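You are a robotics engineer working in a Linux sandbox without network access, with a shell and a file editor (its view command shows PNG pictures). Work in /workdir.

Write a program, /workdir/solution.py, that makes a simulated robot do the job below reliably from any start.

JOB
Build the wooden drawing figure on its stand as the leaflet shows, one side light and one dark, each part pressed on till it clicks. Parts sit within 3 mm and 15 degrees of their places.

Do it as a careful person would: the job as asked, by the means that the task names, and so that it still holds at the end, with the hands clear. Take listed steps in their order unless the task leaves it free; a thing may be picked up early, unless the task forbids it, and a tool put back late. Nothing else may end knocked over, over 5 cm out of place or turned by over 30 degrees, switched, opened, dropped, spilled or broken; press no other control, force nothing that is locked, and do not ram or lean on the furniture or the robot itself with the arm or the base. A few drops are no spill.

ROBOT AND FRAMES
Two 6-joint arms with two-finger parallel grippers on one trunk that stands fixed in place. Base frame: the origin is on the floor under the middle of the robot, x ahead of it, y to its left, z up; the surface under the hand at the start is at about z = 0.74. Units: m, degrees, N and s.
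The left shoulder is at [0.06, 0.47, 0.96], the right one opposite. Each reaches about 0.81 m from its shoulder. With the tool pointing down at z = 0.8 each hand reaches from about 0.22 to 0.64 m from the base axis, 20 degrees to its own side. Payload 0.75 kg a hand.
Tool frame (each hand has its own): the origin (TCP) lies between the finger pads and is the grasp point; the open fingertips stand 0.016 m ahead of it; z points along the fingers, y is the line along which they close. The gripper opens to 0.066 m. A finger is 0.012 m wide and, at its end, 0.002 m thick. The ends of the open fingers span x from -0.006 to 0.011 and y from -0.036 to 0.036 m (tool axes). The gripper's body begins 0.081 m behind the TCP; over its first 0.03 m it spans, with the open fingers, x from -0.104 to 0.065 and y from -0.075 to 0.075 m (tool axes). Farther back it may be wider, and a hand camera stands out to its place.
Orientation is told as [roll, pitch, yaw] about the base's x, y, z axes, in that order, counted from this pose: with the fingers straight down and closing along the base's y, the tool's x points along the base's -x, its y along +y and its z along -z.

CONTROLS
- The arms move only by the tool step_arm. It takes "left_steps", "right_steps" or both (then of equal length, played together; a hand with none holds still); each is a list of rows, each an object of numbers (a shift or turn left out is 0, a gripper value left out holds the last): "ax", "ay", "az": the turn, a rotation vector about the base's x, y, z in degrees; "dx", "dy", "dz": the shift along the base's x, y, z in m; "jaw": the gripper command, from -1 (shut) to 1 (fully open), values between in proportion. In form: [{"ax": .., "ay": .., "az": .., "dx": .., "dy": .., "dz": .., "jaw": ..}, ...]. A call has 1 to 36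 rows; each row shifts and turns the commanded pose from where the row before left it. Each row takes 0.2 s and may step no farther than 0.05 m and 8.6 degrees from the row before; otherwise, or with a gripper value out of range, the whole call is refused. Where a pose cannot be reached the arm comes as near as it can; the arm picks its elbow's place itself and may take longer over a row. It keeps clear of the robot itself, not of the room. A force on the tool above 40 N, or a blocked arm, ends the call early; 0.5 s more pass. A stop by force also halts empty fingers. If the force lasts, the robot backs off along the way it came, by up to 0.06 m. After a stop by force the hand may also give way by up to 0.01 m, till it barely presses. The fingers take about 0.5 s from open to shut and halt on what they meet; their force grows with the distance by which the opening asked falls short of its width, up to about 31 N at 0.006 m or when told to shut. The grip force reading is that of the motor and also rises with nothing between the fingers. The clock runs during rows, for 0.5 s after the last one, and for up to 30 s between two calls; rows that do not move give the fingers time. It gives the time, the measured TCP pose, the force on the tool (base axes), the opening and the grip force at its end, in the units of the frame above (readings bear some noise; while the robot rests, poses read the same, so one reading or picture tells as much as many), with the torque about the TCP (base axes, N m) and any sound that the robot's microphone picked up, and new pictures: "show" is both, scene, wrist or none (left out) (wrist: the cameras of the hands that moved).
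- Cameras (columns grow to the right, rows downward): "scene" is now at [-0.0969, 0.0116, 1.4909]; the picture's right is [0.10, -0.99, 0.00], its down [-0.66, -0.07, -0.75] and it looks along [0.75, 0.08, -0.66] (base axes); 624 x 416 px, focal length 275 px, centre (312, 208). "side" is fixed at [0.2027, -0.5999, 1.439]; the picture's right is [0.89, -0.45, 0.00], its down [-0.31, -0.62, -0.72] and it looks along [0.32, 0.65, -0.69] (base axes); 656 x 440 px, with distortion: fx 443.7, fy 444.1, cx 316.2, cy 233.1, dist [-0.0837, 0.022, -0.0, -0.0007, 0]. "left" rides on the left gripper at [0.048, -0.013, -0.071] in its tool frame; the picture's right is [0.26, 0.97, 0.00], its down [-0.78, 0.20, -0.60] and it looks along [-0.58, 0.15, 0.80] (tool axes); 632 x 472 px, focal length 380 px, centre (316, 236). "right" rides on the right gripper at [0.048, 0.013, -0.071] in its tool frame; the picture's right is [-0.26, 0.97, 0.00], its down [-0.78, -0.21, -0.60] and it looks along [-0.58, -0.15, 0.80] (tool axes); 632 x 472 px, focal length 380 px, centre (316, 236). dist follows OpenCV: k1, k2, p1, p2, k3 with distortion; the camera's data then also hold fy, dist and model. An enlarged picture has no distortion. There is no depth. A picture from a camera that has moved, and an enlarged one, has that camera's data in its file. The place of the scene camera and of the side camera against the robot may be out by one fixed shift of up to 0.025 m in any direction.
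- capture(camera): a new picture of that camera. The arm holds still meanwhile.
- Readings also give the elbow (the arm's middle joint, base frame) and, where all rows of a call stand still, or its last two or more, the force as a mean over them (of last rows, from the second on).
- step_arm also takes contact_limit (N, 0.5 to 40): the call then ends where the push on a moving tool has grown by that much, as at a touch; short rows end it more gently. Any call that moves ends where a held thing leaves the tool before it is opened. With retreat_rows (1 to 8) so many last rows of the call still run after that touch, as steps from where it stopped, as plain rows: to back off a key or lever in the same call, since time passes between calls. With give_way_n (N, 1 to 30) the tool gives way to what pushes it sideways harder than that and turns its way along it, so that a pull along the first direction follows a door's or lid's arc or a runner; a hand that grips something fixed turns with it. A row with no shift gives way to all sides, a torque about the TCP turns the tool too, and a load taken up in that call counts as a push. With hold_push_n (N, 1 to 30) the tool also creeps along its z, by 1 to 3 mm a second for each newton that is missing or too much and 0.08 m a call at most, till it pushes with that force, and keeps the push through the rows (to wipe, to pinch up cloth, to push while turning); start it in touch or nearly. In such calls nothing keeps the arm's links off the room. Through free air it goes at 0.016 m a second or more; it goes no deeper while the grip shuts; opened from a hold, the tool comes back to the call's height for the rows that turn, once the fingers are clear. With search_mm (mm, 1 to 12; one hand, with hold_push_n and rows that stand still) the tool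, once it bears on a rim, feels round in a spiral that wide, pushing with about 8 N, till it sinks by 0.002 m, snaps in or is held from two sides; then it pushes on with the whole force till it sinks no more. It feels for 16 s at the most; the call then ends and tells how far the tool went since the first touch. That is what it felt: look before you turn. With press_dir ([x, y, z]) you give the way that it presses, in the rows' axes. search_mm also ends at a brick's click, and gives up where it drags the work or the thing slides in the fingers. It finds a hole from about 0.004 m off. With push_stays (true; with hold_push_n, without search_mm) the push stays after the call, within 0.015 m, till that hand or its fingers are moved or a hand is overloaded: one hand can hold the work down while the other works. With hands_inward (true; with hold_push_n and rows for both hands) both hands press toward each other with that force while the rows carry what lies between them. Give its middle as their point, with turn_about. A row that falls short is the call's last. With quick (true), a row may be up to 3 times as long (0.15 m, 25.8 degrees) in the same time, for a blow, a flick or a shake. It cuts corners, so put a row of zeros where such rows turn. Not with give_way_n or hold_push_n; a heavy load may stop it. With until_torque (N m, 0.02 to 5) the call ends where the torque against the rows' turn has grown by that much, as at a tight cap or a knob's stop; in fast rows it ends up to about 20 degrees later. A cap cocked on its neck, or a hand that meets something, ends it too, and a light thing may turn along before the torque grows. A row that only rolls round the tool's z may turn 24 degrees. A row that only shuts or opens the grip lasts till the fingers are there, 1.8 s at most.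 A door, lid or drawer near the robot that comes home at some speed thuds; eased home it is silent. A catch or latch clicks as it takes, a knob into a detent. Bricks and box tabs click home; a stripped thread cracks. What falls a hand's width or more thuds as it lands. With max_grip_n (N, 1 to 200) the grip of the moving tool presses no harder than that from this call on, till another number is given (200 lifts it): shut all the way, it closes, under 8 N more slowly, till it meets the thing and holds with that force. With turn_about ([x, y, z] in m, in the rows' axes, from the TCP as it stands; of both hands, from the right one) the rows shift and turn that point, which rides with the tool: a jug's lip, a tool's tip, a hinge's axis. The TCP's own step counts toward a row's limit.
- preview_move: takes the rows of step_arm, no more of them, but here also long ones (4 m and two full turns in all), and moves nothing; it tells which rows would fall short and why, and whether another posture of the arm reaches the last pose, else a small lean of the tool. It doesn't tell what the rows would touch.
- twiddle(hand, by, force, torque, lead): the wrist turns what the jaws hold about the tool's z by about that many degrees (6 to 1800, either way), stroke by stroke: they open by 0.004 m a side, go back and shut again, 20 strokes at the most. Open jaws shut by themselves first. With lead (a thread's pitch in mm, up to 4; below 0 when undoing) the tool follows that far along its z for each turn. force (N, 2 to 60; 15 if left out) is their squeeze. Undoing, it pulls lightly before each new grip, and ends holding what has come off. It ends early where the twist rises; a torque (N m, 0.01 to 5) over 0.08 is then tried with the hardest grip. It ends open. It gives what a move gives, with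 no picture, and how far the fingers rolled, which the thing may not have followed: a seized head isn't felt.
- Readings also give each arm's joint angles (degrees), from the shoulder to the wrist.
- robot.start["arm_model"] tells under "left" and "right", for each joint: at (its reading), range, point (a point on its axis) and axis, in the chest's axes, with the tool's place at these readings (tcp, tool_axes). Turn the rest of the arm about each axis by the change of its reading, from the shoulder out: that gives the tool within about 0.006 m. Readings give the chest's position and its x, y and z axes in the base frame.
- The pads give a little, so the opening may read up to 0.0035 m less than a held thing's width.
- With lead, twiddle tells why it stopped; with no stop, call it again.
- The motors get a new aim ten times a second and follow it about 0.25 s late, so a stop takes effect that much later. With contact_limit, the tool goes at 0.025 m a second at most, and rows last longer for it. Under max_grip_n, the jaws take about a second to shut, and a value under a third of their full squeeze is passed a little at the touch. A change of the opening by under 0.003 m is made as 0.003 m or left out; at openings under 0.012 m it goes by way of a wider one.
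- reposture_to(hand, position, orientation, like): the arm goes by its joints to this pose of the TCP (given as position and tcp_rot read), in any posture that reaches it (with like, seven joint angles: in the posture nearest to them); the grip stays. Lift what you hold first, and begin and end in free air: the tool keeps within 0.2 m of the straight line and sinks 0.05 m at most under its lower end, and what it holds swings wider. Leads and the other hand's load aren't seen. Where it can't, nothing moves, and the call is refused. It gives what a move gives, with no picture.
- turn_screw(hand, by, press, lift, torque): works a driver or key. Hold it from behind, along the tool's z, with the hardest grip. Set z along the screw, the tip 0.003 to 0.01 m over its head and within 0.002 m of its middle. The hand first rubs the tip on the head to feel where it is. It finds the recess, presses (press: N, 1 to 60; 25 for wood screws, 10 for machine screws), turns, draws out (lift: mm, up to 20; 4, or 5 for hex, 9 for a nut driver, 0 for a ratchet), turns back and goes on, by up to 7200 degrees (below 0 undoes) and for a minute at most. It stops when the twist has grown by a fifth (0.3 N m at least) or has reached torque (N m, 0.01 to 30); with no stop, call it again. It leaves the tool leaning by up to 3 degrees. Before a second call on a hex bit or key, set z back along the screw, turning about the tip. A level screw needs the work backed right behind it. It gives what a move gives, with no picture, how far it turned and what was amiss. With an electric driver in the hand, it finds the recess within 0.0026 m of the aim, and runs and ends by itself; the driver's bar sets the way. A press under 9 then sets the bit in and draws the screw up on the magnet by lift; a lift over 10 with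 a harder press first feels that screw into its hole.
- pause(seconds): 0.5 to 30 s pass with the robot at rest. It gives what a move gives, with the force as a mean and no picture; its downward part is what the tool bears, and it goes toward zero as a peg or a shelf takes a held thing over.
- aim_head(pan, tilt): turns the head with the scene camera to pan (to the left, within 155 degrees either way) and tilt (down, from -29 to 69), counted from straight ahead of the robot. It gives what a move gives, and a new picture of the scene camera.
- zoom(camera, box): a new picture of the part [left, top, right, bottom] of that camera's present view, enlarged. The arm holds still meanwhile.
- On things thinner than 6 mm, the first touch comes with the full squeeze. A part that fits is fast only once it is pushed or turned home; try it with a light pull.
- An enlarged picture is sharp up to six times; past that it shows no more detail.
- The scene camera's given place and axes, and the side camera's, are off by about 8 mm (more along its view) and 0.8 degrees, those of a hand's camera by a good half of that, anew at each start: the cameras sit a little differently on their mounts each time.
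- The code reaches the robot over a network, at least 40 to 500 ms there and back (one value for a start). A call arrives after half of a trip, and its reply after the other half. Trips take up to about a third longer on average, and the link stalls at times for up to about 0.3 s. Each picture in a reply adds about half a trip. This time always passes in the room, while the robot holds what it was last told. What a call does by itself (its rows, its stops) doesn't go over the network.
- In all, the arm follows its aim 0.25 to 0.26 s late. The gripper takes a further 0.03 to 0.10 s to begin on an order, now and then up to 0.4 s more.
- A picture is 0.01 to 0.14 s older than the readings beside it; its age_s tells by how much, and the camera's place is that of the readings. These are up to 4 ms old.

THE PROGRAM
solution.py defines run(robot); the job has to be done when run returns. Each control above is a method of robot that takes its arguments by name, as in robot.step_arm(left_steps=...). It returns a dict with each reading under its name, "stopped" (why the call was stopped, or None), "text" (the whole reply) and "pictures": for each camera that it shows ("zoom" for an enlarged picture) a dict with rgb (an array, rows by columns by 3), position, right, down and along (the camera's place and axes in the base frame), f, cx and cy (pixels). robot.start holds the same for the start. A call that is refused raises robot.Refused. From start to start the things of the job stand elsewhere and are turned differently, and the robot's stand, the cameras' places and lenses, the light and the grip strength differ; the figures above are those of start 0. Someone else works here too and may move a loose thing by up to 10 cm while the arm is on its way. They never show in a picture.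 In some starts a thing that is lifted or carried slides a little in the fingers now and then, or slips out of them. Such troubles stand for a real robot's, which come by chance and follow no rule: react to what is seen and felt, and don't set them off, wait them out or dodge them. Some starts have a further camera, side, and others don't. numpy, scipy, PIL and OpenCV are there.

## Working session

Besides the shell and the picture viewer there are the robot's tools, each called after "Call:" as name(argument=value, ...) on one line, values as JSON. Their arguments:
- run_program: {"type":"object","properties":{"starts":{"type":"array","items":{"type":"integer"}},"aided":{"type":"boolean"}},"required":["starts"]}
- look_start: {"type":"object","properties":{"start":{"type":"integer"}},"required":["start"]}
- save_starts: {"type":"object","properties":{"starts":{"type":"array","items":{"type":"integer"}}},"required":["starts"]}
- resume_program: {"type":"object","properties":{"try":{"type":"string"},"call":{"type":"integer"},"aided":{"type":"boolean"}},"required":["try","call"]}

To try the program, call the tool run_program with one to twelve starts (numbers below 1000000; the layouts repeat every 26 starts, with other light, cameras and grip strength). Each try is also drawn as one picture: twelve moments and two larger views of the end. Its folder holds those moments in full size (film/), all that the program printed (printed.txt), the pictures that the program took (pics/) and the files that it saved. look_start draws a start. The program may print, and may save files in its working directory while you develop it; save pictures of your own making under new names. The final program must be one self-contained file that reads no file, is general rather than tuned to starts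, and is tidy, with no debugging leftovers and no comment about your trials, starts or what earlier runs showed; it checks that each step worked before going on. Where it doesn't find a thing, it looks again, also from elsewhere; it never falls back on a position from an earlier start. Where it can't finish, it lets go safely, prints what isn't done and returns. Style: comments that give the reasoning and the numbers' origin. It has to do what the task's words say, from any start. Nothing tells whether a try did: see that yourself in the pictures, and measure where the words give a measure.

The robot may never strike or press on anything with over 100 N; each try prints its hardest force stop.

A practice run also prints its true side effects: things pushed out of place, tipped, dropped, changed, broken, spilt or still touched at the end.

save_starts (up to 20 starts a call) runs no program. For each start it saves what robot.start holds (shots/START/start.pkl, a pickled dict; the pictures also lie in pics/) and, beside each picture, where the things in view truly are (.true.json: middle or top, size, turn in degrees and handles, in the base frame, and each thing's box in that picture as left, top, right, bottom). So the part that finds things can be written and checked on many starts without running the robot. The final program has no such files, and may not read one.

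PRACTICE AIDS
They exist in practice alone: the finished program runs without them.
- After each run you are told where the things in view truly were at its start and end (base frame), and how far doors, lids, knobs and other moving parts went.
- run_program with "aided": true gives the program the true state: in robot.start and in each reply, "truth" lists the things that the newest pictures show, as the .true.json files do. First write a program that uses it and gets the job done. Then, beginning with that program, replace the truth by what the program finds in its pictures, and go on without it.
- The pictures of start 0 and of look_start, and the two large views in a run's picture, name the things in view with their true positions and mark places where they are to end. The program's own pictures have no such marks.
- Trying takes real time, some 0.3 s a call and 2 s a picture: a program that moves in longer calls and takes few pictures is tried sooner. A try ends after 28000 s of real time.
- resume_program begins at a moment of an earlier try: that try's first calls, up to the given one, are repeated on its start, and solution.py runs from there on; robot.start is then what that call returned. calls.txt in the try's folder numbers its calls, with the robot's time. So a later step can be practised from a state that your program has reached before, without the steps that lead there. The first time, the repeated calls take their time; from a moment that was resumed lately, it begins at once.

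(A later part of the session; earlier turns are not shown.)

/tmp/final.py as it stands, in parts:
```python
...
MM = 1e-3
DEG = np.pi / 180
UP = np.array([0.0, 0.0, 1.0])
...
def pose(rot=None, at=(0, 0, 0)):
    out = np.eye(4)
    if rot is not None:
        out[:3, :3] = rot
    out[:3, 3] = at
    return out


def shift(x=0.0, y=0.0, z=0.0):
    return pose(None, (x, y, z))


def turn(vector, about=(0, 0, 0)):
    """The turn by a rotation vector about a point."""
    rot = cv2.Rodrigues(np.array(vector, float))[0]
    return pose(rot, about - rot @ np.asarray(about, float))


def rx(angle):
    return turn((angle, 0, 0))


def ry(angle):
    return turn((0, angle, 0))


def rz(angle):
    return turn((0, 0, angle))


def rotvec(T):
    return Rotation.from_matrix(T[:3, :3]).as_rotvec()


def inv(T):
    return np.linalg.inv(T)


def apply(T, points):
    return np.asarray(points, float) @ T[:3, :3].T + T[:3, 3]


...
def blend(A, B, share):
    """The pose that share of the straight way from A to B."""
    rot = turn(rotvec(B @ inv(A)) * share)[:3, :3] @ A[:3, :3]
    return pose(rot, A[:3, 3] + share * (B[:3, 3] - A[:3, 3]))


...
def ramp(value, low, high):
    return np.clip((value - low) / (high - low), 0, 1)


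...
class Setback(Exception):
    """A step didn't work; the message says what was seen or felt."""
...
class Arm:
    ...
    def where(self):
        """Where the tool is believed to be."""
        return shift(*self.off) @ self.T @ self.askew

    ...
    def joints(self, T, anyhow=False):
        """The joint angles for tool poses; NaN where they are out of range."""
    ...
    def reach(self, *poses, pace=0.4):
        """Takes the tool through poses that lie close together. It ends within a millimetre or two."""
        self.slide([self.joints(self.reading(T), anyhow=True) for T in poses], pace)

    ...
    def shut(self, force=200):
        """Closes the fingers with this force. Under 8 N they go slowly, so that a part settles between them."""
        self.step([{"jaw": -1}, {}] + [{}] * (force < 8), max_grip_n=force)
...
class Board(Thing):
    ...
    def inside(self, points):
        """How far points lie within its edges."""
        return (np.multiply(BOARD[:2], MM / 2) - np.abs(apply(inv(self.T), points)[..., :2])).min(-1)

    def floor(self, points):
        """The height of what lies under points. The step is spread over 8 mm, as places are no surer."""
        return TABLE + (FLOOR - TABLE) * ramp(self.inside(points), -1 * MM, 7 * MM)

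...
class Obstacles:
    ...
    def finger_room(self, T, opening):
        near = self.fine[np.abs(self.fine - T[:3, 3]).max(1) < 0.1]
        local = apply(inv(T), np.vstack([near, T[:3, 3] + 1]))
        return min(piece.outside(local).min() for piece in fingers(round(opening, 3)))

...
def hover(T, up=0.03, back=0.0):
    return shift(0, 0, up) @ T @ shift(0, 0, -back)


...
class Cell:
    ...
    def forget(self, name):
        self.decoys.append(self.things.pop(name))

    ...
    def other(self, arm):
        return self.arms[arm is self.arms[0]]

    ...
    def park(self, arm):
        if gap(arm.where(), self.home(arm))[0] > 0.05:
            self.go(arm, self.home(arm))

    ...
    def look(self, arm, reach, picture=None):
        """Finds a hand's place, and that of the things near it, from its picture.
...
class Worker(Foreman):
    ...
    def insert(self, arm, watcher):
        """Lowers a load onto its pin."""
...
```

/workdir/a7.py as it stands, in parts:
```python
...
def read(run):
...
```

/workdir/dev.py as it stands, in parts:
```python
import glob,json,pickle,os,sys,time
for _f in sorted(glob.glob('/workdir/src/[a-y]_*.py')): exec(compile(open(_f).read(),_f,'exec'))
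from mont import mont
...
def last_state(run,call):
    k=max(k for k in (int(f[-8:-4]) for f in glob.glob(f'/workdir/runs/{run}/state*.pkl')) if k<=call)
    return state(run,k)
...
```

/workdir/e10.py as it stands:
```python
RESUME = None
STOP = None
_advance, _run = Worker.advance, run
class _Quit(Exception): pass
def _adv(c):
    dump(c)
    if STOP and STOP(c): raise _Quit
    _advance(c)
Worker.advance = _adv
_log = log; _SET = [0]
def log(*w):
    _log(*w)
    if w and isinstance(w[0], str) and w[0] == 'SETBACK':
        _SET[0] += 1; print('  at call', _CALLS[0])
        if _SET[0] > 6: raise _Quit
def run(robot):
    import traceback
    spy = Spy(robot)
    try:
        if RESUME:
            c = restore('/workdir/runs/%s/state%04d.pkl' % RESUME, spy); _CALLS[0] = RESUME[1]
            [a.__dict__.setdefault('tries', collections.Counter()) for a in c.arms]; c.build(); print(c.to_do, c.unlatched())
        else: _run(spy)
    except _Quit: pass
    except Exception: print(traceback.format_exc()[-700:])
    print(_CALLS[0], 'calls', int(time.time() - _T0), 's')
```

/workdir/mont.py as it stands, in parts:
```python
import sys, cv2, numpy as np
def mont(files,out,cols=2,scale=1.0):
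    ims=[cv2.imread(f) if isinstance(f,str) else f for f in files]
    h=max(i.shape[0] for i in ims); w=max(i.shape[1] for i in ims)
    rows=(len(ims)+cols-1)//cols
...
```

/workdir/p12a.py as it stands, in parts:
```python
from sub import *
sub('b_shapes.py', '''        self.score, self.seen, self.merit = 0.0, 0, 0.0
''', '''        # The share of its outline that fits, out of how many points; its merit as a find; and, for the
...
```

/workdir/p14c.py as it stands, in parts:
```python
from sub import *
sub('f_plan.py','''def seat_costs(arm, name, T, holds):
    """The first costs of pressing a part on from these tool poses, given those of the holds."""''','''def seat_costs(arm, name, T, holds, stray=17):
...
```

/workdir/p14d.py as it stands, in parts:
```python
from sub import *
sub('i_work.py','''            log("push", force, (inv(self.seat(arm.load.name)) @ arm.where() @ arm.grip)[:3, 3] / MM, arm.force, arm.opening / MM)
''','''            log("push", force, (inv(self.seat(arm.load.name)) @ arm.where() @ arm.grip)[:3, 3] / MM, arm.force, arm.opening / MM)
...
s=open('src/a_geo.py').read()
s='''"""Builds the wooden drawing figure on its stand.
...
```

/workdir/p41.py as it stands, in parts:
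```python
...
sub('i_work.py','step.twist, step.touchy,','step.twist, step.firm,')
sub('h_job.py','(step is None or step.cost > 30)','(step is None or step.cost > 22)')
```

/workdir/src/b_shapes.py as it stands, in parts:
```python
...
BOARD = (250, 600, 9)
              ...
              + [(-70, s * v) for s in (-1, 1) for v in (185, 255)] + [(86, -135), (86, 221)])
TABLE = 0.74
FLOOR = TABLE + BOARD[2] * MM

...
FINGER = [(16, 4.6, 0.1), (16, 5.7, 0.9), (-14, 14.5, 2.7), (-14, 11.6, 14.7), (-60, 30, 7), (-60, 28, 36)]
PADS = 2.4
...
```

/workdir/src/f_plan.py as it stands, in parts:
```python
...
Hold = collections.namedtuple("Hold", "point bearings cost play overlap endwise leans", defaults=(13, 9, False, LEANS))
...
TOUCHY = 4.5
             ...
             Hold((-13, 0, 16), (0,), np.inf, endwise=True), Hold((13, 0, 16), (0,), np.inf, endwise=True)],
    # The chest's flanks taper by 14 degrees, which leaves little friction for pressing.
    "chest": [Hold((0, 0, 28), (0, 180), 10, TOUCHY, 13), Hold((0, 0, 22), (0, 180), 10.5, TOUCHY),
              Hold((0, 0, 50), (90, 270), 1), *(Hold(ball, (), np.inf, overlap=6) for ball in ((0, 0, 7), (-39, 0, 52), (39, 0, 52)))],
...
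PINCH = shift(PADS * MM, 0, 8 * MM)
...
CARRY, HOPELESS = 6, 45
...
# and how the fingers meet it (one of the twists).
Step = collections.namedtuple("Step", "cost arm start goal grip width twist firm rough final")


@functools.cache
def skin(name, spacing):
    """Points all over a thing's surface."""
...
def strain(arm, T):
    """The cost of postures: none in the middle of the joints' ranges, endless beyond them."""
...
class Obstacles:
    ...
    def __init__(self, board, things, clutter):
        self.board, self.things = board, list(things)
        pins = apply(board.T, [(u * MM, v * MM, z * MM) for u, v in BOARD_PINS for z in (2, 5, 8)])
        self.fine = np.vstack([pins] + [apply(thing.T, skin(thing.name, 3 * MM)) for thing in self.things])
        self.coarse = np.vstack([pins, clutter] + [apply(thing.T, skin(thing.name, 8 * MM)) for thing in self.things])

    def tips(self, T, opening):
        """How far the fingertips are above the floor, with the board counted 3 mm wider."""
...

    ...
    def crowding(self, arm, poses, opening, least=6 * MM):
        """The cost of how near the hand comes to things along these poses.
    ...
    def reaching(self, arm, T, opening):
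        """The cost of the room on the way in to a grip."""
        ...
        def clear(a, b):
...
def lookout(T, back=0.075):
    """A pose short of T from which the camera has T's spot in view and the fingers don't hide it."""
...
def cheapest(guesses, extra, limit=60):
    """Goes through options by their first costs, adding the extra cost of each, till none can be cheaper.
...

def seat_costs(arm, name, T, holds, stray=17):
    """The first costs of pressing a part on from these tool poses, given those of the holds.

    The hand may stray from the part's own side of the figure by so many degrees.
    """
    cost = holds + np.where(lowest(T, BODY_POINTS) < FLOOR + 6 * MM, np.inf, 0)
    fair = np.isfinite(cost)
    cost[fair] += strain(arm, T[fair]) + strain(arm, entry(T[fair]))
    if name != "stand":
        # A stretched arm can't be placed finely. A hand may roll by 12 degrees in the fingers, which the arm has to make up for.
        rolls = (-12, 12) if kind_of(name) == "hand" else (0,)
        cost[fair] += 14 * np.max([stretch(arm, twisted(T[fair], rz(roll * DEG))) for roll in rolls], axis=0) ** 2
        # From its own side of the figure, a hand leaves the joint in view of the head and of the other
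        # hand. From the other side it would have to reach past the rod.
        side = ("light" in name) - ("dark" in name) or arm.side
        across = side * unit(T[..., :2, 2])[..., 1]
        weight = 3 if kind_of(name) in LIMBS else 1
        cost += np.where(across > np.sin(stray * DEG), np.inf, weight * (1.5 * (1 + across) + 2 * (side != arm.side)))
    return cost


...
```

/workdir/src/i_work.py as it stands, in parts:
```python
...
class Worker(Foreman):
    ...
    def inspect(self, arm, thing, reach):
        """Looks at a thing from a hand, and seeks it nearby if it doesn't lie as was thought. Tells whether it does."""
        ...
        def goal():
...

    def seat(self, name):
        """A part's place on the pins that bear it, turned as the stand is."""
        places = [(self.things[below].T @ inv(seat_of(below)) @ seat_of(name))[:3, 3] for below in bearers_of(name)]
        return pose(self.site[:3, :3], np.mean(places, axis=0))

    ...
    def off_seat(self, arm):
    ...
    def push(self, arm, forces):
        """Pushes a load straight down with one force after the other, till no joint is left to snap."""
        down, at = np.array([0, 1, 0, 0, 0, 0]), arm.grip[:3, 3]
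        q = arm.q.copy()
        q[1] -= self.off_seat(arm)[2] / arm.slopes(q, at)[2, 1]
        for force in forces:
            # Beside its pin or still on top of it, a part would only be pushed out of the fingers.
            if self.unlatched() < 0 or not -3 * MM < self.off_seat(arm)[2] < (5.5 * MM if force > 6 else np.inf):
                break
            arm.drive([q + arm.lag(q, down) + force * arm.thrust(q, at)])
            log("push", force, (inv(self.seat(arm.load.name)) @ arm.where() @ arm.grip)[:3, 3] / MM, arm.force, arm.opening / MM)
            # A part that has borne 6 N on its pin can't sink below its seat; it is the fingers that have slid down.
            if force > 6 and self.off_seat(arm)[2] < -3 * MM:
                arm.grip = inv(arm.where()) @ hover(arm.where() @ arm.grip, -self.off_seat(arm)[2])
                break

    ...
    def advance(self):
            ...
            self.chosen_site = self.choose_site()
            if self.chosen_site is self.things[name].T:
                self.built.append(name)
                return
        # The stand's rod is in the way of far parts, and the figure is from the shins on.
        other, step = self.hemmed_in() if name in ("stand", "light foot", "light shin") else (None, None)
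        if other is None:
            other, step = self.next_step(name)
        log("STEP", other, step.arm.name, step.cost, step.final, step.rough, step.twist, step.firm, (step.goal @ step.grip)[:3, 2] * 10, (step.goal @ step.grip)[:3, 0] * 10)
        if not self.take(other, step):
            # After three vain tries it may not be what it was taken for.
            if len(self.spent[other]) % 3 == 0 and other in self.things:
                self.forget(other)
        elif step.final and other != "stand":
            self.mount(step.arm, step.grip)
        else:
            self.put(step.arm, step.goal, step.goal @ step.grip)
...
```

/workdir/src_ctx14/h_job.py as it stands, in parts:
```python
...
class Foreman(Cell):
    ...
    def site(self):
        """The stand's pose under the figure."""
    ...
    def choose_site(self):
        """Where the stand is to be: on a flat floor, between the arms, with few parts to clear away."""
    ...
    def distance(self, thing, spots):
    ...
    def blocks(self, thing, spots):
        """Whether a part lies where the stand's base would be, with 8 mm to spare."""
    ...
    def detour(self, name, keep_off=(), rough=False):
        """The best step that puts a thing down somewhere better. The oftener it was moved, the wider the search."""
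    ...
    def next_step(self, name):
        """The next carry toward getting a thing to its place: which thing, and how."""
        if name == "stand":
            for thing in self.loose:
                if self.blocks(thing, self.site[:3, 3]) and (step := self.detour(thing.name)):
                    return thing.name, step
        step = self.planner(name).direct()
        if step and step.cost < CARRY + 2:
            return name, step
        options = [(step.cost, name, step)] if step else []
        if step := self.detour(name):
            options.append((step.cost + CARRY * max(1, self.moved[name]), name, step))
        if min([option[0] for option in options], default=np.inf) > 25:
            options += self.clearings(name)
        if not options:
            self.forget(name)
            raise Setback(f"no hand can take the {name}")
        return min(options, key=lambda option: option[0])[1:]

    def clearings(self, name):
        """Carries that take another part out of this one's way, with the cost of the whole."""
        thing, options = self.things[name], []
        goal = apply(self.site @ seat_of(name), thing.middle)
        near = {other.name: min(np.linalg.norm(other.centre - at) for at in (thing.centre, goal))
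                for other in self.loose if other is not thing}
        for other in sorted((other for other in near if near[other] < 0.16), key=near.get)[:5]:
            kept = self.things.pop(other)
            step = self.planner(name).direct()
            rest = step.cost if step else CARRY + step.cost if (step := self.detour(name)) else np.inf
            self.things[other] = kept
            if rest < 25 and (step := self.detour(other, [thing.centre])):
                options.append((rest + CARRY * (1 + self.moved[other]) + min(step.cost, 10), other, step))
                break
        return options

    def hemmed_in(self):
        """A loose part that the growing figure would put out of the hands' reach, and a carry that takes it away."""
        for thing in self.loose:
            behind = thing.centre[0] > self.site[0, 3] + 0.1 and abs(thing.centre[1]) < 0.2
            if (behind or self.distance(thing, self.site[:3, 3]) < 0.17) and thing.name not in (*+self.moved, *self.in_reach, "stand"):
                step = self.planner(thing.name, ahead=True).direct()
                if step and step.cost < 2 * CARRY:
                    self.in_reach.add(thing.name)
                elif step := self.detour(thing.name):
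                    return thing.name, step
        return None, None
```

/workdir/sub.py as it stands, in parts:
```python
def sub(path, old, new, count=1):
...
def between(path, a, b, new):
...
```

```bash
cd /workdir && cat > /tmp/p2.py <<'EOF'
import sys; sys.path.insert(0,'/workdir')
from sub import *
sub('b_shapes.py', '''TABLE = 0.74
''', '''BOARD_RIM = [(u * BOARD[0] / 100, v * BOARD[1] / 240) for u in range(-50, 51) for v in range(-120, 121) if abs(u) == 50 or abs(v) == 120]
TABLE = 0.74
''')
sub('f_plan.py', '''        self.fine = np.vstack([pins] + [apply''', '''        # A leaning finger may meet the board's rim above its tip. Grazing it by 2 mm does no harm.
        rim = apply(board.T, np.insert(BOARD_RIM, 2, -2, axis=1) * MM)
        self.fine = np.vstack([pins, rim] + [apply''')
sub('f_plan.py', '''    # The chest's flanks taper by 14 degrees, which leaves little friction for pressing.
    "chest": [Hold((0, 0, 28), (0, 180), 10, TOUCHY, 13), Hold((0, 0, 22), (0, 180), 10.5, TOUCHY),''',
'''    # The chest's flanks taper by 14 degrees, which leaves hardly enough friction for pressing.
    "chest": [Hold((0, 0, 28), (0, 180), 19, TOUCHY, 13), Hold((0, 0, 22), (0, 180), 19.5, TOUCHY),''')
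sub('h_job.py', '''    def clearings(self, name):''', '''    def awkward(self, thing, spot):
        """The cost of a part's lying at a spot: far from both shoulders, by the board's rim, by another thing or the site."""
        far = min(np.linalg.norm((spot - arm.shoulder)[:2]) for arm in self.arms)
        room = min(self.distance(other, spot) for other in self.things.values() if other is not thing)
        return (100 * max(far - 0.56, 0.3 - spot[0], 0) + 4 * ramp(abs(self.board.inside(spot)), 0.03, 0.012)
                + 4 * ramp(room, 0.06, 0.02) + 6 * ramp(np.linalg.norm((spot - self.site[:3, 3])[:2]), 0.15, 0.07))

    def shove_for(self, thing):
        """How shut fingers can best shove a part to a handier spot: the arm, its pose behind the part, and the shift. Or None."""
        around, obstacles = self.obstacles(), self.obstacles(thing)
        points, others = apply(thing.T, skin(thing.name, 4 * MM)), KDTree(obstacles.coarse)
        # The tool's poses for a shove along y with a finger's flat back.
        hands = np.array([shift(aside * MM) @ rz(yaw * DEG) @ rx(tilt * DEG) @ ry((180 + leaning) * DEG) @ rz(flip * DEG) @ inv(PINCH)
                          for aside, yaw, tilt, leaning, flip
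                          in itertools.product((-6, 0, 6), (-30, 0, 30), (0, 15, 30), range(-60, 61, 8), (0, 180))])
        best = np.inf, None
        for heading, far in itertools.product(range(0, 360, 30), (0.03, 0.06)):
            at = pose(self.board.T[:3, :3], thing.centre) @ rz(heading * DEG)
            way = at[:3, 1]
            path = points + np.linspace(0, far, 9)[:, None, None] * way
            room = others.query(path)[0].min(1)
            if room.min() < min(room[0], 0.01) - MM or np.ptp(self.board.floor(path).mean(1)) > MM:
                continue
            T = at @ hands
            T[:, 2, 3] += 0.5 * MM - obstacles.tips(T, np.zeros(len(T)))
            # How far within the finger's outline the part's middle passes.
            x, _, z = np.einsum("nji,nj->in", T[:, :3, :3], thing.centre - T[:, :3, 3]) / MM
            bite = np.minimum(FINGER[0][0] - z, np.interp(z, (-14, 16), (11.6, 5.7)) - np.abs(x - PADS))
            # The fingers come down 8 mm behind the part, and more as their backs overhang it.
            behind = ((thing.centre - points) @ way).max() + 8 * MM + 0.5 * np.ptp(points[:, 2])
            starts, ends = shift(*-behind * way) @ T, shift(*(far + 8 * MM - behind) * way) @ T
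            for arm in self.arms:
                def extra(index):
                    along = [blend(starts[index], ends[index], share) for share in (0.3, 0.6, 1)]
                    return around.reaching(arm, starts[index], 0) + obstacles.crowding(arm, along, 0)
                costs = (np.where(bite > 1, np.clip(5 - bite, 0, None) ** 2, np.inf) + self.awkward(thing, thing.centre + far * way)
                         + strain(arm, starts) + strain(arm, ends) + np.minimum(strain(arm, lookout(starts)), 20))
                total, index = cheapest(np.where(costs < best[0], costs, np.inf), extra, 30)
                if total < best[0]:
                    best = total, (arm, starts[index], (ends[index] - starts[index])[:3, 3])
        log("shove cost", best[0], self.awkward(thing, thing.centre))
        return best[1]

    def clearings(self, name):''')
EOF
python3 /tmp/p2.py; export OMP_NUM_THREADS=1; cat > t47.py <<'EOF'
exec(open('dev.py').read())
log=show
def go(run,call,name):
    c=last_state(run,call); t=c.things[name]
    if c.chosen_site is None: c.chosen_site=c.choose_site()
    print(run,call,'centre',t.centre*1e3,'axis',t.T[:3,2],'inside',c.board.inside(t.centre)*1e3)
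    t0=time.time(); s=c.detour(name); print('  detour',s and (s.arm.name,round(s.cost,1)),round(time.time()-t0,1))
    t0=time.time(); r=c.shove_for(t)
    if r:
        arm,T,d=r; print('   ',arm.name,'z',T[:3,2],'y',T[:3,1],'at',T[:3,3]*1e3,'d',d*1e3,'q',arm.joints(T,True)/DEG,round(time.time()-t0,1))
        t.T=shift(*d*(1-.008/np.linalg.norm(d)))@t.T; c.spent[name].clear(); s=c.detour(name); print('  then',s and (s.arm.name,round(s.cost,1)))
for call in (55,68,110,121,1217): go('046_start93',call,'dark hand')
go('046_start89',88,'light foot'); go('046_start88',820,'light hand'); go('042_start56',80,'dark hand'); go('046_start89',10,'chest')
EOF
python3 t47.py
```

```text
046_start93 55 centre [581.54  13.33 746.78] axis [-0.02  1.   -0.07] inside -6.683465815821188
  detour ('left', np.float64(52.7)) 4.3
shove cost 30.48 19.40
    left z [ 0.62 -0.18 -0.76] y [0.75 0.43 0.5 ] at [552.58  -1.59 756.45] d [32.86 19.08 -0.  ] q [ 49.68  64.95  49.42 -36.58  36.15   6.51] 5.9
  then None
046_start93 68 centre [583.96  13.36 746.89] axis [-0.08  1.   -0.03] inside -9.624852747647738
  detour ('right', np.float64(57.8)) 3.0
shove cost 35.91 21.05
    right z [ 0.6   0.35 -0.72] y [-0.5   0.87 -0.  ] at [556.39  25.38 757.5 ] d [ 32.95 -18.94  -0.  ] q [ 48.54  65.38  50.2  -31.09  25.17  42.1 ] 5.4
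  then ('right', np.float64(57.9))Traceback (most recent call last):
  File "/workdir/t47.py", line 12, in <module>
    for call in (55,68,110,121,1217): go('046_start93',call,'dark hand')
                                      ~~^^^^^^^^^^^^^^^^^^^^^^^^^^^^^^^^
  File "/workdir/t47.py", line 4, in go
    c=last_state(run,call); t=c.things[name]
                              ~~~~~~~~^^^^^^
KeyError: 'dark hand'
```

```bash
cd /workdir && export OMP_NUM_THREADS=1; cat > t48.py <<'EOF'
exec(open('dev.py').read())
log=show
self=last_state('046_start93',int(sys.argv[1])); thing=self.things['dark hand']
around, obstacles = self.obstacles(), self.obstacles(thing)
print(self.board.T[:3,3]*1e3, rotvec(self.board.T)/DEG, self.things['stand'].T[:3,3]*1e3,self.site[:3,3]*1e3, thing.centre*1e3)
points, others = apply(thing.T, skin(thing.name, 4 * MM)), KDTree(obstacles.coarse)
opts=list(itertools.product((-12,-6, 0, 6,12), (-45,-30,-15, 0,15, 30,45), (-15,0, 15, 30,45), range(-60, 61, 8), (0, 180)))
hands = np.array([shift(aside * MM) @ rz(yaw * DEG) @ rx(tilt * DEG) @ ry((180 + leaning) * DEG) @ rz(flip * DEG) @ inv(PINCH) for aside, yaw, tilt, leaning, flip in opts])
for heading, far in itertools.product((0,180), (0.03, 0.06)):
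    at = pose(self.board.T[:3, :3], thing.centre) @ rz(heading * DEG)
    way = at[:3, 1]
    path = points + np.linspace(0, far, 9)[:, None, None] * way
    room = others.query(path)[0].min(1)
    print(heading,far,'room',room.min()*1e3,np.ptp(self.board.floor(path).mean(1))*1e3,'awk',self.awkward(thing, thing.centre + far * way))
    T = at @ hands
    T[:, 2, 3] += 0.5 * MM - obstacles.tips(T, np.zeros(len(T)))
    x, _, z = np.einsum("nji,nj->in", T[:, :3, :3], thing.centre - T[:, :3, 3]) / MM
    bite = np.minimum(FINGER[0][0] - z, np.interp(z, (-14, 16), (11.6, 5.7)) - np.abs(x - PADS))
    behind = ((thing.centre - points) @ way).max() + 8 * MM + 0.5 * np.ptp(points[:, 2])
    starts, ends = shift(*-behind * way) @ T, shift(*(far + 8 * MM - behind) * way) @ T
    for arm in self.arms:
        costs = (np.where(bite > 1, np.clip(5 - bite, 0, None) ** 2, np.inf) + strain(arm, starts) + strain(arm, ends) + np.minimum(strain(arm, lookout(starts)), 20))
        out=[]
        for i in np.argsort(costs)[:200]:
            if np.isinf(costs[i]): break
            along = [blend(starts[i], ends[i], share) for share in (0.3, 0.6, 1)]
            a,b=around.reaching(arm, starts[i], 0), obstacles.crowding(arm, along, 0)
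            out.append((round(costs[i]+a+b,1),round(costs[i],1),round(a,1),round(b,1),opts[i],round(bite[i],1),round(obstacles.finger_room(ends[i],0)*1e3,1)))
        print('  ',arm.name,np.isfinite(costs).sum(),[tuple(map(lambda v:v if isinstance(v,tuple) else float(v),o)) for o in sorted(out)[:2]])
EOF
python3 t48.py 68
```

```text
[449.16 107.56 749.  ] [-0.    0.    0.11] [543.75 111.8  749.  ] [480.  60. 749.] [583.96  13.36 746.89]
0 0.03 room 8.345009967514322 0.0 awk 22.45757587646487
   left 27 [(inf, 7.1, inf, inf, (0, -30, 15, -60, 0), 5.1, -7.7), (inf, 7.2, inf, inf, (0, -30, 15, -60, 180), 5.1, -7.7)]
   right 56 [(19.2, 8.7, 5.1, 5.4, (0, 45, 15, -44, 0), 4.8, 0.1), (40.3, 26.8, 6.8, 6.7, (0, 0, 30, -28, 0), 5.9, -1.0)]
0 0.06 room 0.41904259359606266 0.0 awk 21.0883995061747
   left 24 [(inf, 6.5, inf, inf, (0, -30, 15, -60, 0), 5.1, -9.9), (inf, 6.6, inf, inf, (0, -30, 15, -60, 180), 5.1, -9.9)]
   right 0 []
180 0.03 room 33.82545651865166 0.0 awk 18.83584117550454
   left 222 [(inf, 2.8, inf, inf, (0, 0, 45, 60, 0), 6.9, -7.5), (inf, 3.0, inf, inf, (0, -45, 30, 44, 0), 5.5, -10.2)]
   right 0 []
180 0.06 room 33.82545651865166 0.0 awk 15.429846010453868
   left 34 [(inf, 5.3, inf, inf, (0, -45, 30, 60, 0), 5.9, -5.3), (inf, 5.3, inf, inf, (0, -45, 30, 60, 180), 5.9, -5.3)]
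   right 0 []
```

```bash
cd /workdir && export OMP_NUM_THREADS=1; cat > t49.py <<'EOF'
exec(open('dev.py').read())
log=lambda *a:None
for call in (55,68):
  for dx,yaw in ((0,0),(8,30),(12,45),(16,60),(8,-30),(12,-45),(16,-60),(15,0),(30,0),(25,45),(25,-45),(20,90)):
    c=last_state('046_start93',call); t=c.things['dark hand']; c.spent.clear()
    t.T=shift(dx*MM)@turn((0,0,yaw*DEG),t.centre)@t.T
    s=c.detour('dark hand')
    if s:
        T=s.start@s.grip
        print(call,dx,yaw,s.arm.name,round(s.cost,1),'rough',s.rough,'firm',s.firm,'w',round(s.width*1e3,1),'z',T[:3,2],'y',T[:3,1],'at',apply(inv(s.start),(T@PINCH)[:3,3])*1e3)
    else: print(call,dx,yaw,None)
EOF
python3 t49.py
```

```text
55 0 0 left 52.7 rough True firm False w 35.4 z [ 0.63 -0.11 -0.77] y [-0.17 -0.98  0.  ] at [ 0.69  3.49 17.2 ]
55 8 30 right 72.4 rough True firm False w 34.9 z [ 0.62  0.36 -0.69] y [-0.5   0.87 -0.  ] at [-1.03 -0.51 17.89]
55 12 45 right 73.5 rough True firm False w 35.6 z [ 0.55  0.46 -0.69] y [-0.64  0.77 -0.  ] at [ 1.94  2.52 17.62]
55 16 60 left 56.4 rough True firm False w 16.9 z [ 0.71 -0.12 -0.69] y [0.17 0.98 0.  ] at [-0.43 -0.61 21.31]
55 8 -30 right 23.1 rough False firm True w 12.5 z [ 0.1   0.62 -0.78] y [-0.83  0.48  0.28] at [ 0.6   2.22 -0.43]
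55 12 -45 right 21.1 rough False firm True w 12.5 z [ 0.25  0.58 -0.78] y [-0.68  0.68  0.28] at [ 0.6   2.22 -0.43]
55 16 -60 right 22.3 rough False firm True w 12.5 z [ 0.4   0.49 -0.78] y [-0.48  0.83  0.28] at [ 0.6   2.22 -0.43]
55 15 0 right 55.3 rough True firm False w 14.1 z [ 0.32  0.56 -0.77] y [ 0.87 -0.5  -0.  ] at [ 4.08  0.2  -0.35]
55 30 0 None
55 25 45 right 69.7 rough True firm False w 35.0 z [ 0.55  0.46 -0.69] y [-0.64  0.77 -0.  ] at [-0.72 -0.7  17.83]
55 25 -45 right 23.1 rough False firm True w 12.5 z [ 0.25  0.58 -0.78] y [-0.68  0.68  0.28] at [ 0.6   2.22 -0.43]
55 20 90 right 78.7 rough True firm False w 19.3 z [ 0.62  0.36 -0.69] y [-0.5   0.87 -0.  ] at [-0.55 -0.53 21.33]
68 0 0 right 57.8 rough True firm False w 34.9 z [ 0.68  0.25 -0.69] y [-0.34  0.94  0.  ] at [-1.94  0.38 18.2 ]
68 8 30 right 78.4 rough True firm False w 35.5 z [ 0.62  0.36 -0.69] y [-0.5   0.87  0.  ] at [ 2.2   1.6  17.87]
68 12 45 right 78.1 rough True firm False w 34.9 z [ 0.46  0.55 -0.69] y [-0.77  0.64 -0.  ] at [-1.09 -0.23 17.85]
68 16 60 left 59.0 rough True firm False w 16.0 z [ 0.71 -0.12 -0.69] y [0.17 0.98 0.  ] at [-0.38 -0.61 21.26]
68 8 -30 right 88.7 rough True firm False w 25.3 z [ 0.62  0.36 -0.69] y [-0.5   0.87  0.  ] at [-2.38  0.8  21.24]
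68 12 -45 right 23.8 rough False firm True w 12.5 z [ 0.2   0.64 -0.74] y [-0.71  0.62  0.35] at [ 0.6   2.22 -0.43]
68 16 -60 right 22.5 rough False firm True w 12.5 z [ 0.36  0.57 -0.74] y [-0.52  0.78  0.35] at [ 0.6   2.22 -0.43]
68 15 0 right 60.4 rough True firm False w 13.1 z [ 0.32  0.56 -0.77] y [ 0.87 -0.5   0.  ] at [ 4.75 -0.53 -2.03]
68 30 0 None
68 25 45 None
68 25 -45 right 30.8 rough False firm True w 12.5 z [ 0.2   0.64 -0.74] y [-0.71  0.62  0.35] at [ 0.6   2.22 -0.43]
68 20 90 right 82.9 rough True firm False w 18.0 z [ 0.62  0.36 -0.69] y [-0.5   0.87  0.  ] at [-0.63 -0.43 21.35]
```

```bash
cd /workdir && cat > /tmp/p3.py <<'EOF'
import sys; sys.path.insert(0,'/workdir')
from sub import *
between('h_job.py', '    def awkward(self, thing, spot):', '    def clearings(self, name):', '''    def shove_for(self, thing):
        """The shove that leaves a part easiest to fetch, or None if none helps."""
        def trouble(T):
            thing.T, before = T, thing.T
            step, far = self.detour(thing.name), min(np.linalg.norm(thing.centre - arm.shoulder) for arm in self.arms)
            thing.T = before
            return min(step.cost if step else np.inf, 2 * HOPELESS) + 100 * far
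        tried, self.spent[thing.name] = self.spent[thing.name], []
        now, options = trouble(thing.T), shoves(self.arms, thing, self.obstacles(), self.obstacles(thing))
        gains = [now - trouble(shove.outcome) - shove.cost / 2 for shove in options]
        log("shoves", now, [(s.arm.name, round(s.cost), (s.way / MM).round().tolist(), round(rotvec(s.outcome @ inv(thing.T))[2] / DEG), round(g)) for s, g in zip(options, gains)])
        self.spent[thing.name] = tried
        return options[np.argmax(gains)] if max(gains, default=0) > 0 else None

''')
sub('f_plan.py', '''def seat_costs(arm, name, T, holds, stray=17):''', '''def shoves(arms, thing, everything, others):
    """The handiest ways to shove a part a little with the flat back of shut fingers: straight, or by one end so that it turns.

    The obstacles are given with the part and without it.
    """
    points, near, out = apply(thing.T, skin(thing.name, 2 * MM)), KDTree(others.coarse), []
    hands = np.array([rz(yaw * DEG) @ rx(tilt * DEG) @ ry((180 + leaning) * DEG) @ rz(flip * DEG) @ inv(PINCH) @ shift(0, 0, -4 * MM)
                      for yaw, tilt, leaning, flip in itertools.product((-25, 0, 25), (0, 15, 30, 40, 50), range(-60, 61, 8), (0, 180))])
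    for heading, end in itertools.product(range(0, 360, 30), (0, 1, -1)):
        at = pose(others.board.T[:3, :3], thing.centre) @ rz(heading * DEG)
        across, ahead, up = apply(inv(at), points).T
        way, length = at[:3, 1], np.ptp(across)
        if end and length < 1.5 * np.ptp(ahead):
            continue
        # Pushed near an end by 0.4 of its length, a rod turns by 45 degrees and its middle follows by half.
        far = 0.4 * length if end else 0.03
        path = points + np.linspace(0, far / (1 + abs(end)), 7)[:, None, None] * way
        room = near.query(path)[0].min(1)
        if room.min() < min(room[0], 0.01) - MM or np.ptp(others.board.floor(path).mean(1)) > MM:
            continue
        met = np.abs(across - 0.28 * end * length) < 5 * MM
        # The fingers come down 7 mm behind the part, and more as their backs overhang it.
        touch = apply(at, (0.28 * end * length, ahead[met].min(), up[met].max()))
        behind = 7 * MM + 0.25 * np.ptp(up)
        starts = shift(*touch - at[:3, 3] - behind * way) @ at @ hands
        starts[:, 2, 3] += 0.5 * MM - others.tips(starts, np.zeros(len(starts)))
        # By how much the fingers' outline reaches below the part's top, and past its sides.
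        x, _, z = np.einsum("nji,nj->in", starts[:, :3, :3], touch - behind * way - 2 * MM * UP - starts[:, :3, 3]) / MM
        bite = np.minimum(FINGER[0][0] - z, np.interp(z, (-14, 16), (11.6, 5.7)) - np.abs(x - PADS))
        move = (behind + far) * way
        options = []
        for arm in arms:
            costs = np.where(bite > 0, np.clip(3 - bite, 0, None) ** 2, np.inf) + strain(arm, starts) + strain(arm, shift(*move) @ starts)
            total, index = cheapest(costs + np.minimum(strain(arm, lookout(starts)), 20), lambda index: (
                everything.reaching(arm, starts[index], 0) + others.crowding(arm, [shift(*move) @ starts[index]], 0)), 30)
            if index:
                outcome = shift(*(path[-1] - path[0])[0]) @ turn((0, 0, end * 45 * DEG), thing.centre) @ thing.T
                options.append(Shove(total, arm, starts[index], move, outcome))
        out += sorted(options, key=lambda shove: shove.cost)[:1]
    return sorted(out, key=lambda shove: shove.cost)[:14]


def seat_costs(arm, name, T, holds, stray=17):''')
sub('f_plan.py', '''twist firm rough final")
''', '''twist firm rough final")
# A shove: the tool's pose before it, the tool's way, and the pose in which it is likely to leave the part.
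Shove = collections.namedtuple("Shove", "cost arm start way outcome")
''')
EOF
python3 /tmp/p3.py; export OMP_NUM_THREADS=1; cat > t47.py <<'EOF'
exec(open('dev.py').read())
log=lambda *a:print(*a)
def go(run,call,name):
    c=last_state(run,call); t=c.things[name]
    if c.chosen_site is None: c.chosen_site=c.choose_site()
    print(run,call,'centre',t.centre*1e3,'axis',t.T[:3,2],'inside',c.board.inside(t.centre)*1e3)
    t0=time.time(); r=c.shove_for(t); print(round(time.time()-t0,1),'s')
    if r:
        T=r.start; print('   ',r.arm.name,r.cost,'z',T[:3,2],'y',T[:3,1],'tip',apply(T,(PADS*MM,0,.016))*1e3,'d',r.way*1e3,'q',r.arm.joints(T,True)/DEG)
for call in (55,68,121,1217): go('046_start93',call,'dark hand')
go('046_start89',88,'light foot'); go('046_start88',820,'light hand')
EOF
python3 t47.py
```

```text
046_start93 55 centre [581.54  13.33 746.78] axis [-0.02  1.   -0.07] inside -6.683465815821188
shoves 125.22579100850407 [('left', 5, [25.0, 0.0, -0.0], 45, -5), ('left', 6, [25.0, 0.0, -0.0], -45, 29), ('left', 9, [41.0, 0.0, -0.0], 0, -44), ('left', 9, [35.0, 20.0, -0.0], 0, -43), ('right', 13, [35.0, -20.0, -0.0], 0, -4), ('right', 13, [20.0, -35.0, 0.0], 0, 9), ('right', 22, [20.0, 35.0, -0.0], 0, -48)]
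23.7 s
    left 6.043776873564776 z [ 0.66 -0.08 -0.75] y [ 0.7  -0.32  0.64] tip [565.21  23.16 751.02] d [25.11  0.06 -0.  ] q [ 50.06  63.03  52.78 -44.4   40.66 -31.89]
046_start93 68 centre [583.96  13.36 746.89] axis [-0.08  1.   -0.03] inside -9.624852747647738
shoves 130.4583035984018 [('left', 6, [25.0, 0.0, -0.0], -45, 33), ('left', 6, [25.0, 0.0, -0.0], 45, -12), ('left', 8, [35.0, 20.0, -0.0], 0, -37), ('left', 11, [40.0, 0.0, -0.0], 0, -40), ('right', 12, [35.0, -20.0, -0.0], 0, -9), ('right', 13, [20.0, -35.0, 0.0], 0, 10), ('right', 21, [20.0, 35.0, -0.0], 0, -42)]
32.1 s
    left 6.062061883491171 z [ 0.66 -0.08 -0.75] y [ 0.69 -0.32  0.64] tip [567.67  23.21 751.02] d [25.04  0.05 -0.  ] q [ 49.86  63.41  51.98 -43.99  40.81 -32.56]
046_start93 121 centre [585.42  28.92 745.61] axis [ 0.08  0.99 -0.13] inside -11.108212063188184
shoves 161.85549502838063 [('left', 8, [25.0, 0.0, -0.0], 45, 36), ('right', 38, [20.0, -35.0, 0.0], 0, 48)]
16.4 s
    right 37.740298496632114 z [ 0.55  0.46 -0.69] y [-0.79  0.55 -0.26] tip [574.3   53.75 753.45] d [ 20.33 -35.06   0.  ] q [ 47.05  68.83  42.21 -12.5   23.68  -4.78]
046_start93 1217 centre [586.15  34.03 745.82] axis [ 0.21  0.97 -0.14] inside -10.148767540991255
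shoves 161.5912753106988 [('right', 16, [25.0, 0.0, 0.0], 45, -8), ('right', 19, [22.0, -13.0, 0.0], 45, -10), ('left', 20, [0.0, -41.0, 0.0], 0, -12)]
24.1 s
046_start89 88 centre [635.52  45.29 753.39] axis [-0.21 -0.98  0.07] inside -13.194786529845349
shoves 127.28812429685829 [('left', 5, [0.0, -32.0, -0.0], 45, -7), ('left', 14, [-0.0, 32.0, 0.0], -45, -7)]
18.1 s
046_start88 820 centre [579.61 207.91 747.23] axis [-0.07  1.    0.03] inside -8.607944585624027
shoves 127.77464595212838 [('left', 0, [41.0, -0.0, 0.0], 0, 10), ('left', 0, [35.0, -20.0, 0.0], 0, 10), ('left', 0, [25.0, -0.0, 0.0], -45, -5), ('left', 0, [35.0, 20.0, 0.0], 0, 11), ('left', 0, [20.0, -35.0, 0.0], 0, 10), ('left', 3, [25.0, -0.0, 0.0], 45, 9), ('left', 3, [20.0, 35.0, 0.0], 0, 11), ('left', 6, [-0.0, -41.0, 0.0], 0, -4), ('left', 9, [0.0, 41.0, -0.0], 0, -4)]
62.0 s
    left 0.007461560957035648 z [ 0.47  0.19 -0.86] y [0.75 0.43 0.5 ] tip [565.25 199.37 750.33] d [35.27 20.19  0.  ] q [ 37.67  49.48  75.63 -37.79  45.09   1.3 ]
```

```bash
cd /workdir && cat > /tmp/p4.py <<'EOF'
import sys; sys.path.insert(0,'/workdir')
from sub import *
between('h_job.py', '''        if not options:
            self.forget(name)''', '    def clearings(self, name):', '''        _, other, step = min(options, key=lambda option: option[0], default=(np.inf, name, None))
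        if step := self.or_shove(other, step):
            return other, step
        self.forget(name)
        raise Setback(f"no hand can take the {name}")

    def or_shove(self, name, step):
        """A carry as it is; but if there is none, or a poor one after a vain try, the shove that helps most, if any does."""
        if name == "stand" or step and (step.cost < 35 or not self.spent[name]):
            return step
        thing, tried = self.things[name], self.spent.pop(name, [])

        def trouble(T):
            thing.T, before = T, thing.T
            carry, far = self.detour(name), min(np.linalg.norm(thing.centre - arm.shoulder) for arm in self.arms)
            thing.T = before
            return min(carry.cost if carry else np.inf, 2 * HOPELESS) + 100 * far

        now, options = trouble(thing.T), shoves(self.arms, thing, self.obstacles(), self.obstacles(thing))
        gains = [now - trouble(shove.outcome) - shove.cost for shove in options]
        log("shoves", now, [(s.arm.name, round(s.cost), (s.way / MM).round().tolist(), round(rotvec(s.outcome @ inv(thing.T))[2] / DEG), round(g)) for s, g in zip(options, gains)])
        self.spent[name] = tried
        return options[np.argmax(gains)] if max(gains, default=0) > 0 else step

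''')
sub('h_job.py', '''                elif step := self.detour(thing.name):
                    return thing.name, step
        return None, None''', '''                elif step := self.or_shove(thing.name, self.detour(thing.name)):
                    return thing.name, step
        return None, None''')
sub('h_job.py', '''                if self.blocks(thing, self.site[:3, 3]) and (step := self.detour(thing.name)):''',
'''                if self.blocks(thing, self.site[:3, 3]) and (step := self.or_shove(thing.name, self.detour(thing.name))):''')
sub('i_work.py', '''        log("STEP", other,''', '''        if isinstance(step, Shove):
            self.shove(self.things[other], step)
            return
        log("STEP", other,''')
sub('i_work.py', '''    def seat(self, name):''', '''    def shove(self, thing, plan):
        """Shoves a part with shut fingers, and looks where it has got to."""
        arm, was = plan.arm, thing.centre
        log("STEP shove", thing.name, arm.name, plan.cost, plan.way / MM)
        self.spent[thing.name].clear()
        self.park(self.other(arm))
        arm.shut()
        self.go(arm, lookout(plan.start))
        if not self.inspect(arm, thing, 0.025) or np.linalg.norm(thing.centre - was) > 0.012:
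            return
        arm.reach(hover(shift(*thing.centre - was) @ plan.start, 0.012))
        self.look(arm, 0)
        since = shift(*(thing.centre - was) * (1, 1, 0))
        start = since @ plan.start
        arm.reach(start, pace=0.25)
        # Aimed 4 mm down, the tips stay on the floor, and drop off the board's rim behind the part.
        arm.reach(*(shift(*share * plan.way - 4 * MM * UP * min(2 * share, 1)) @ start for share in (0.25, 0.5, 0.75, 1)), pace=0.25)
        log("shoved", (arm.where() - start)[:3, 3] / MM, arm.force)
        arm.reach(hover(arm.where(), 0.01, 0.01), lookout(start))
        thing.T = since @ plan.outcome
        self.inspect(arm, thing, 0.025)

    def seat(self, name):''')
sub('i_work.py', '''            if force > 6 and self.off_seat(arm)[2] < -3 * MM:''', '''            if force >= 6 and self.off_seat(arm)[2] < -3 * MM:''')
EOF
python3 /tmp/p4.py; export OMP_NUM_THREADS=1; cat > t50.py <<'EOF'
exec(open('dev.py').read())
log=lambda *a:None
for run,call in (('046_start93',572),('046_start93',594),('046_start93',735),('040_start15',0),('046_start97',0),('042_start56',645)):
    if not call:
        call=[int(l.split()[0][1:]) for l in open(f'runs/{run}/log.txt') if 'STEP chest' in l][-1]
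    try: c=last_state(run,call)
    except Exception as e: print(e); continue
    o,s=c.next_step('chest'); T=s.goal@s.grip
    print(run,call,o,s.arm.name,round(s.cost,1),s.final,'firm',s.firm,round(s.width*1e3),s.goal[:3,3]*1e3,s.goal[:3,2],T[:3,2],round(s.arm.joints(T,True)[2]/DEG))
    if not s.final:
        c.things[o].T=s.goal; c.moved[o]+=1; o,s=c.next_step('chest'); T=s.goal@s.grip
        print('    then',o,s.arm.name,round(s.cost,1),s.final,'firm',s.firm,round(s.width*1e3),s.goal[:3,3]*1e3,T[:3,2],round(s.arm.joints(T,True)[2]/DEG))
EOF
python3 t50.py; sed -e "s/^RESUME = None/RESUME = ('046_start93', 68)/" -e "s/^STOP = None/STOP = lambda c: c.moved['dark hand'] > 0 or _CALLS[0] > 220/" e10.py > /tmp/e.py; ./build.sh /tmp/e.py
```

```text
046_start93 572 chest right 21.0 False firm False 47 [ 465. -265.  740.] [0. 0. 1.] [ 0.41  0.72 -0.56] 124
    then chest right 11.8 True firm True 31 [482.27  68.98 935.69] [-0.23  0.91 -0.34] 33
046_start93 594 chest right 14.2 False firm True 30 [ 405. -265.  740.] [0. 0. 1.] [ 0.13 -0.22 -0.97] 107
    then chest right 11.8 True firm True 31 [482.27  68.98 935.69] [-0.23  0.91 -0.34] 33
046_start93 735 chest right 24.6 True firm False 49 [484.33  69.36 935.42] [-0.  0.  1.] [ 0.91  0.22 -0.34] 58
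040_start15 691 chest right 4.2 True firm True 30 [471.02  66.01 936.33] [-0.  0.  1.] [ 0.02  0.77 -0.64] 47
046_start97 508 chest right 2.5 True firm True 30 [469.85  37.26 935.76] [-0.  0.  1.] [-0.03  0.76 -0.64] 54
042_start56 645 chest right 10.3 False firm False 47 [ 465. -295.  740.] [0. 0. 1.] [ 0.41  0.72 -0.56] 125
    then chest right 1.1 True firm True 31 [462.37  76.17 935.6 ] [-0.    0.88 -0.47] 57
```

```bash
cd /workdir && ls && wc -l solution.py src/*.py
```

```text
a2.py
a4.py
a5.py
a6.py
a7.py
a8.py
a9.py
ba.pkl
build.sh
dev.py
e1.py
e10.py
e11.py
e12.py
e13.py
e14.py
e15.py
e2.py
e3.py
e4.py
e5.py
e6.py
e7.py
e8.py
e9.py
final.py
fingerfit.py
fingerfit2.py
fits.pkl
kin.py
lg.py
lint.py
mkstates.py
mont.py
o1.txt
o2.txt
p1.py
p10.py
p12a.py
p12b.py
p13a.py
p14a.py
p14b.py
p14c.py
p14d.py
p2.py
p3.py
p4.py
p40.py
p41.py
p42.py
p43.py
p44.py
p5.py
p6.py
p7.py
p8.py
p9.py
pics
plot.py
rawv.py
runs
shapeba.py
shapefit.py
shapes0.py
shots
sol_039.py
solution.py
src
src_ctx10
src_ctx11
src_ctx12
src_ctx13
src_ctx14
src_ctx5
src_ctx6
src_ctx7
src_ctx8
src_ctx9
st.py
start0
states
sub.py
t1.py
t10.py
t11.py
t12.py
t13.py
t14.py
t15.py
t16.py
t17.py
t18.py
t19.py
t2.py
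t20.py
t21.py
t22.py
t23.py
t24.py
t25.py
t26.py
t27.py
t28.py
t29.py
t3.py
t30.py
t31.py
t32.py
t33.py
t34.py
t35.py
t36.py
t37.py
t38.py
t39.py
t4.py
t40.py
t41.py
t42.py
t43.py
t44.py
t45.py
t46.py
t47.py
t48.py
t49.py
t5.py
t50.py
t6.py
t7.py
t8.py
t9.py
t_survey.py
v
  2901 solution.py
   116 src/a_geo.py
   161 src/b_shapes.py
   309 src/c_vision.py
   255 src/d_arm.py
   409 src/e_survey.py
   556 src/f_plan.py
   336 src/g_cell.py
   134 src/h_job.py
   543 src/i_work.py
    56 src/z_debug.py
  5776 total
```

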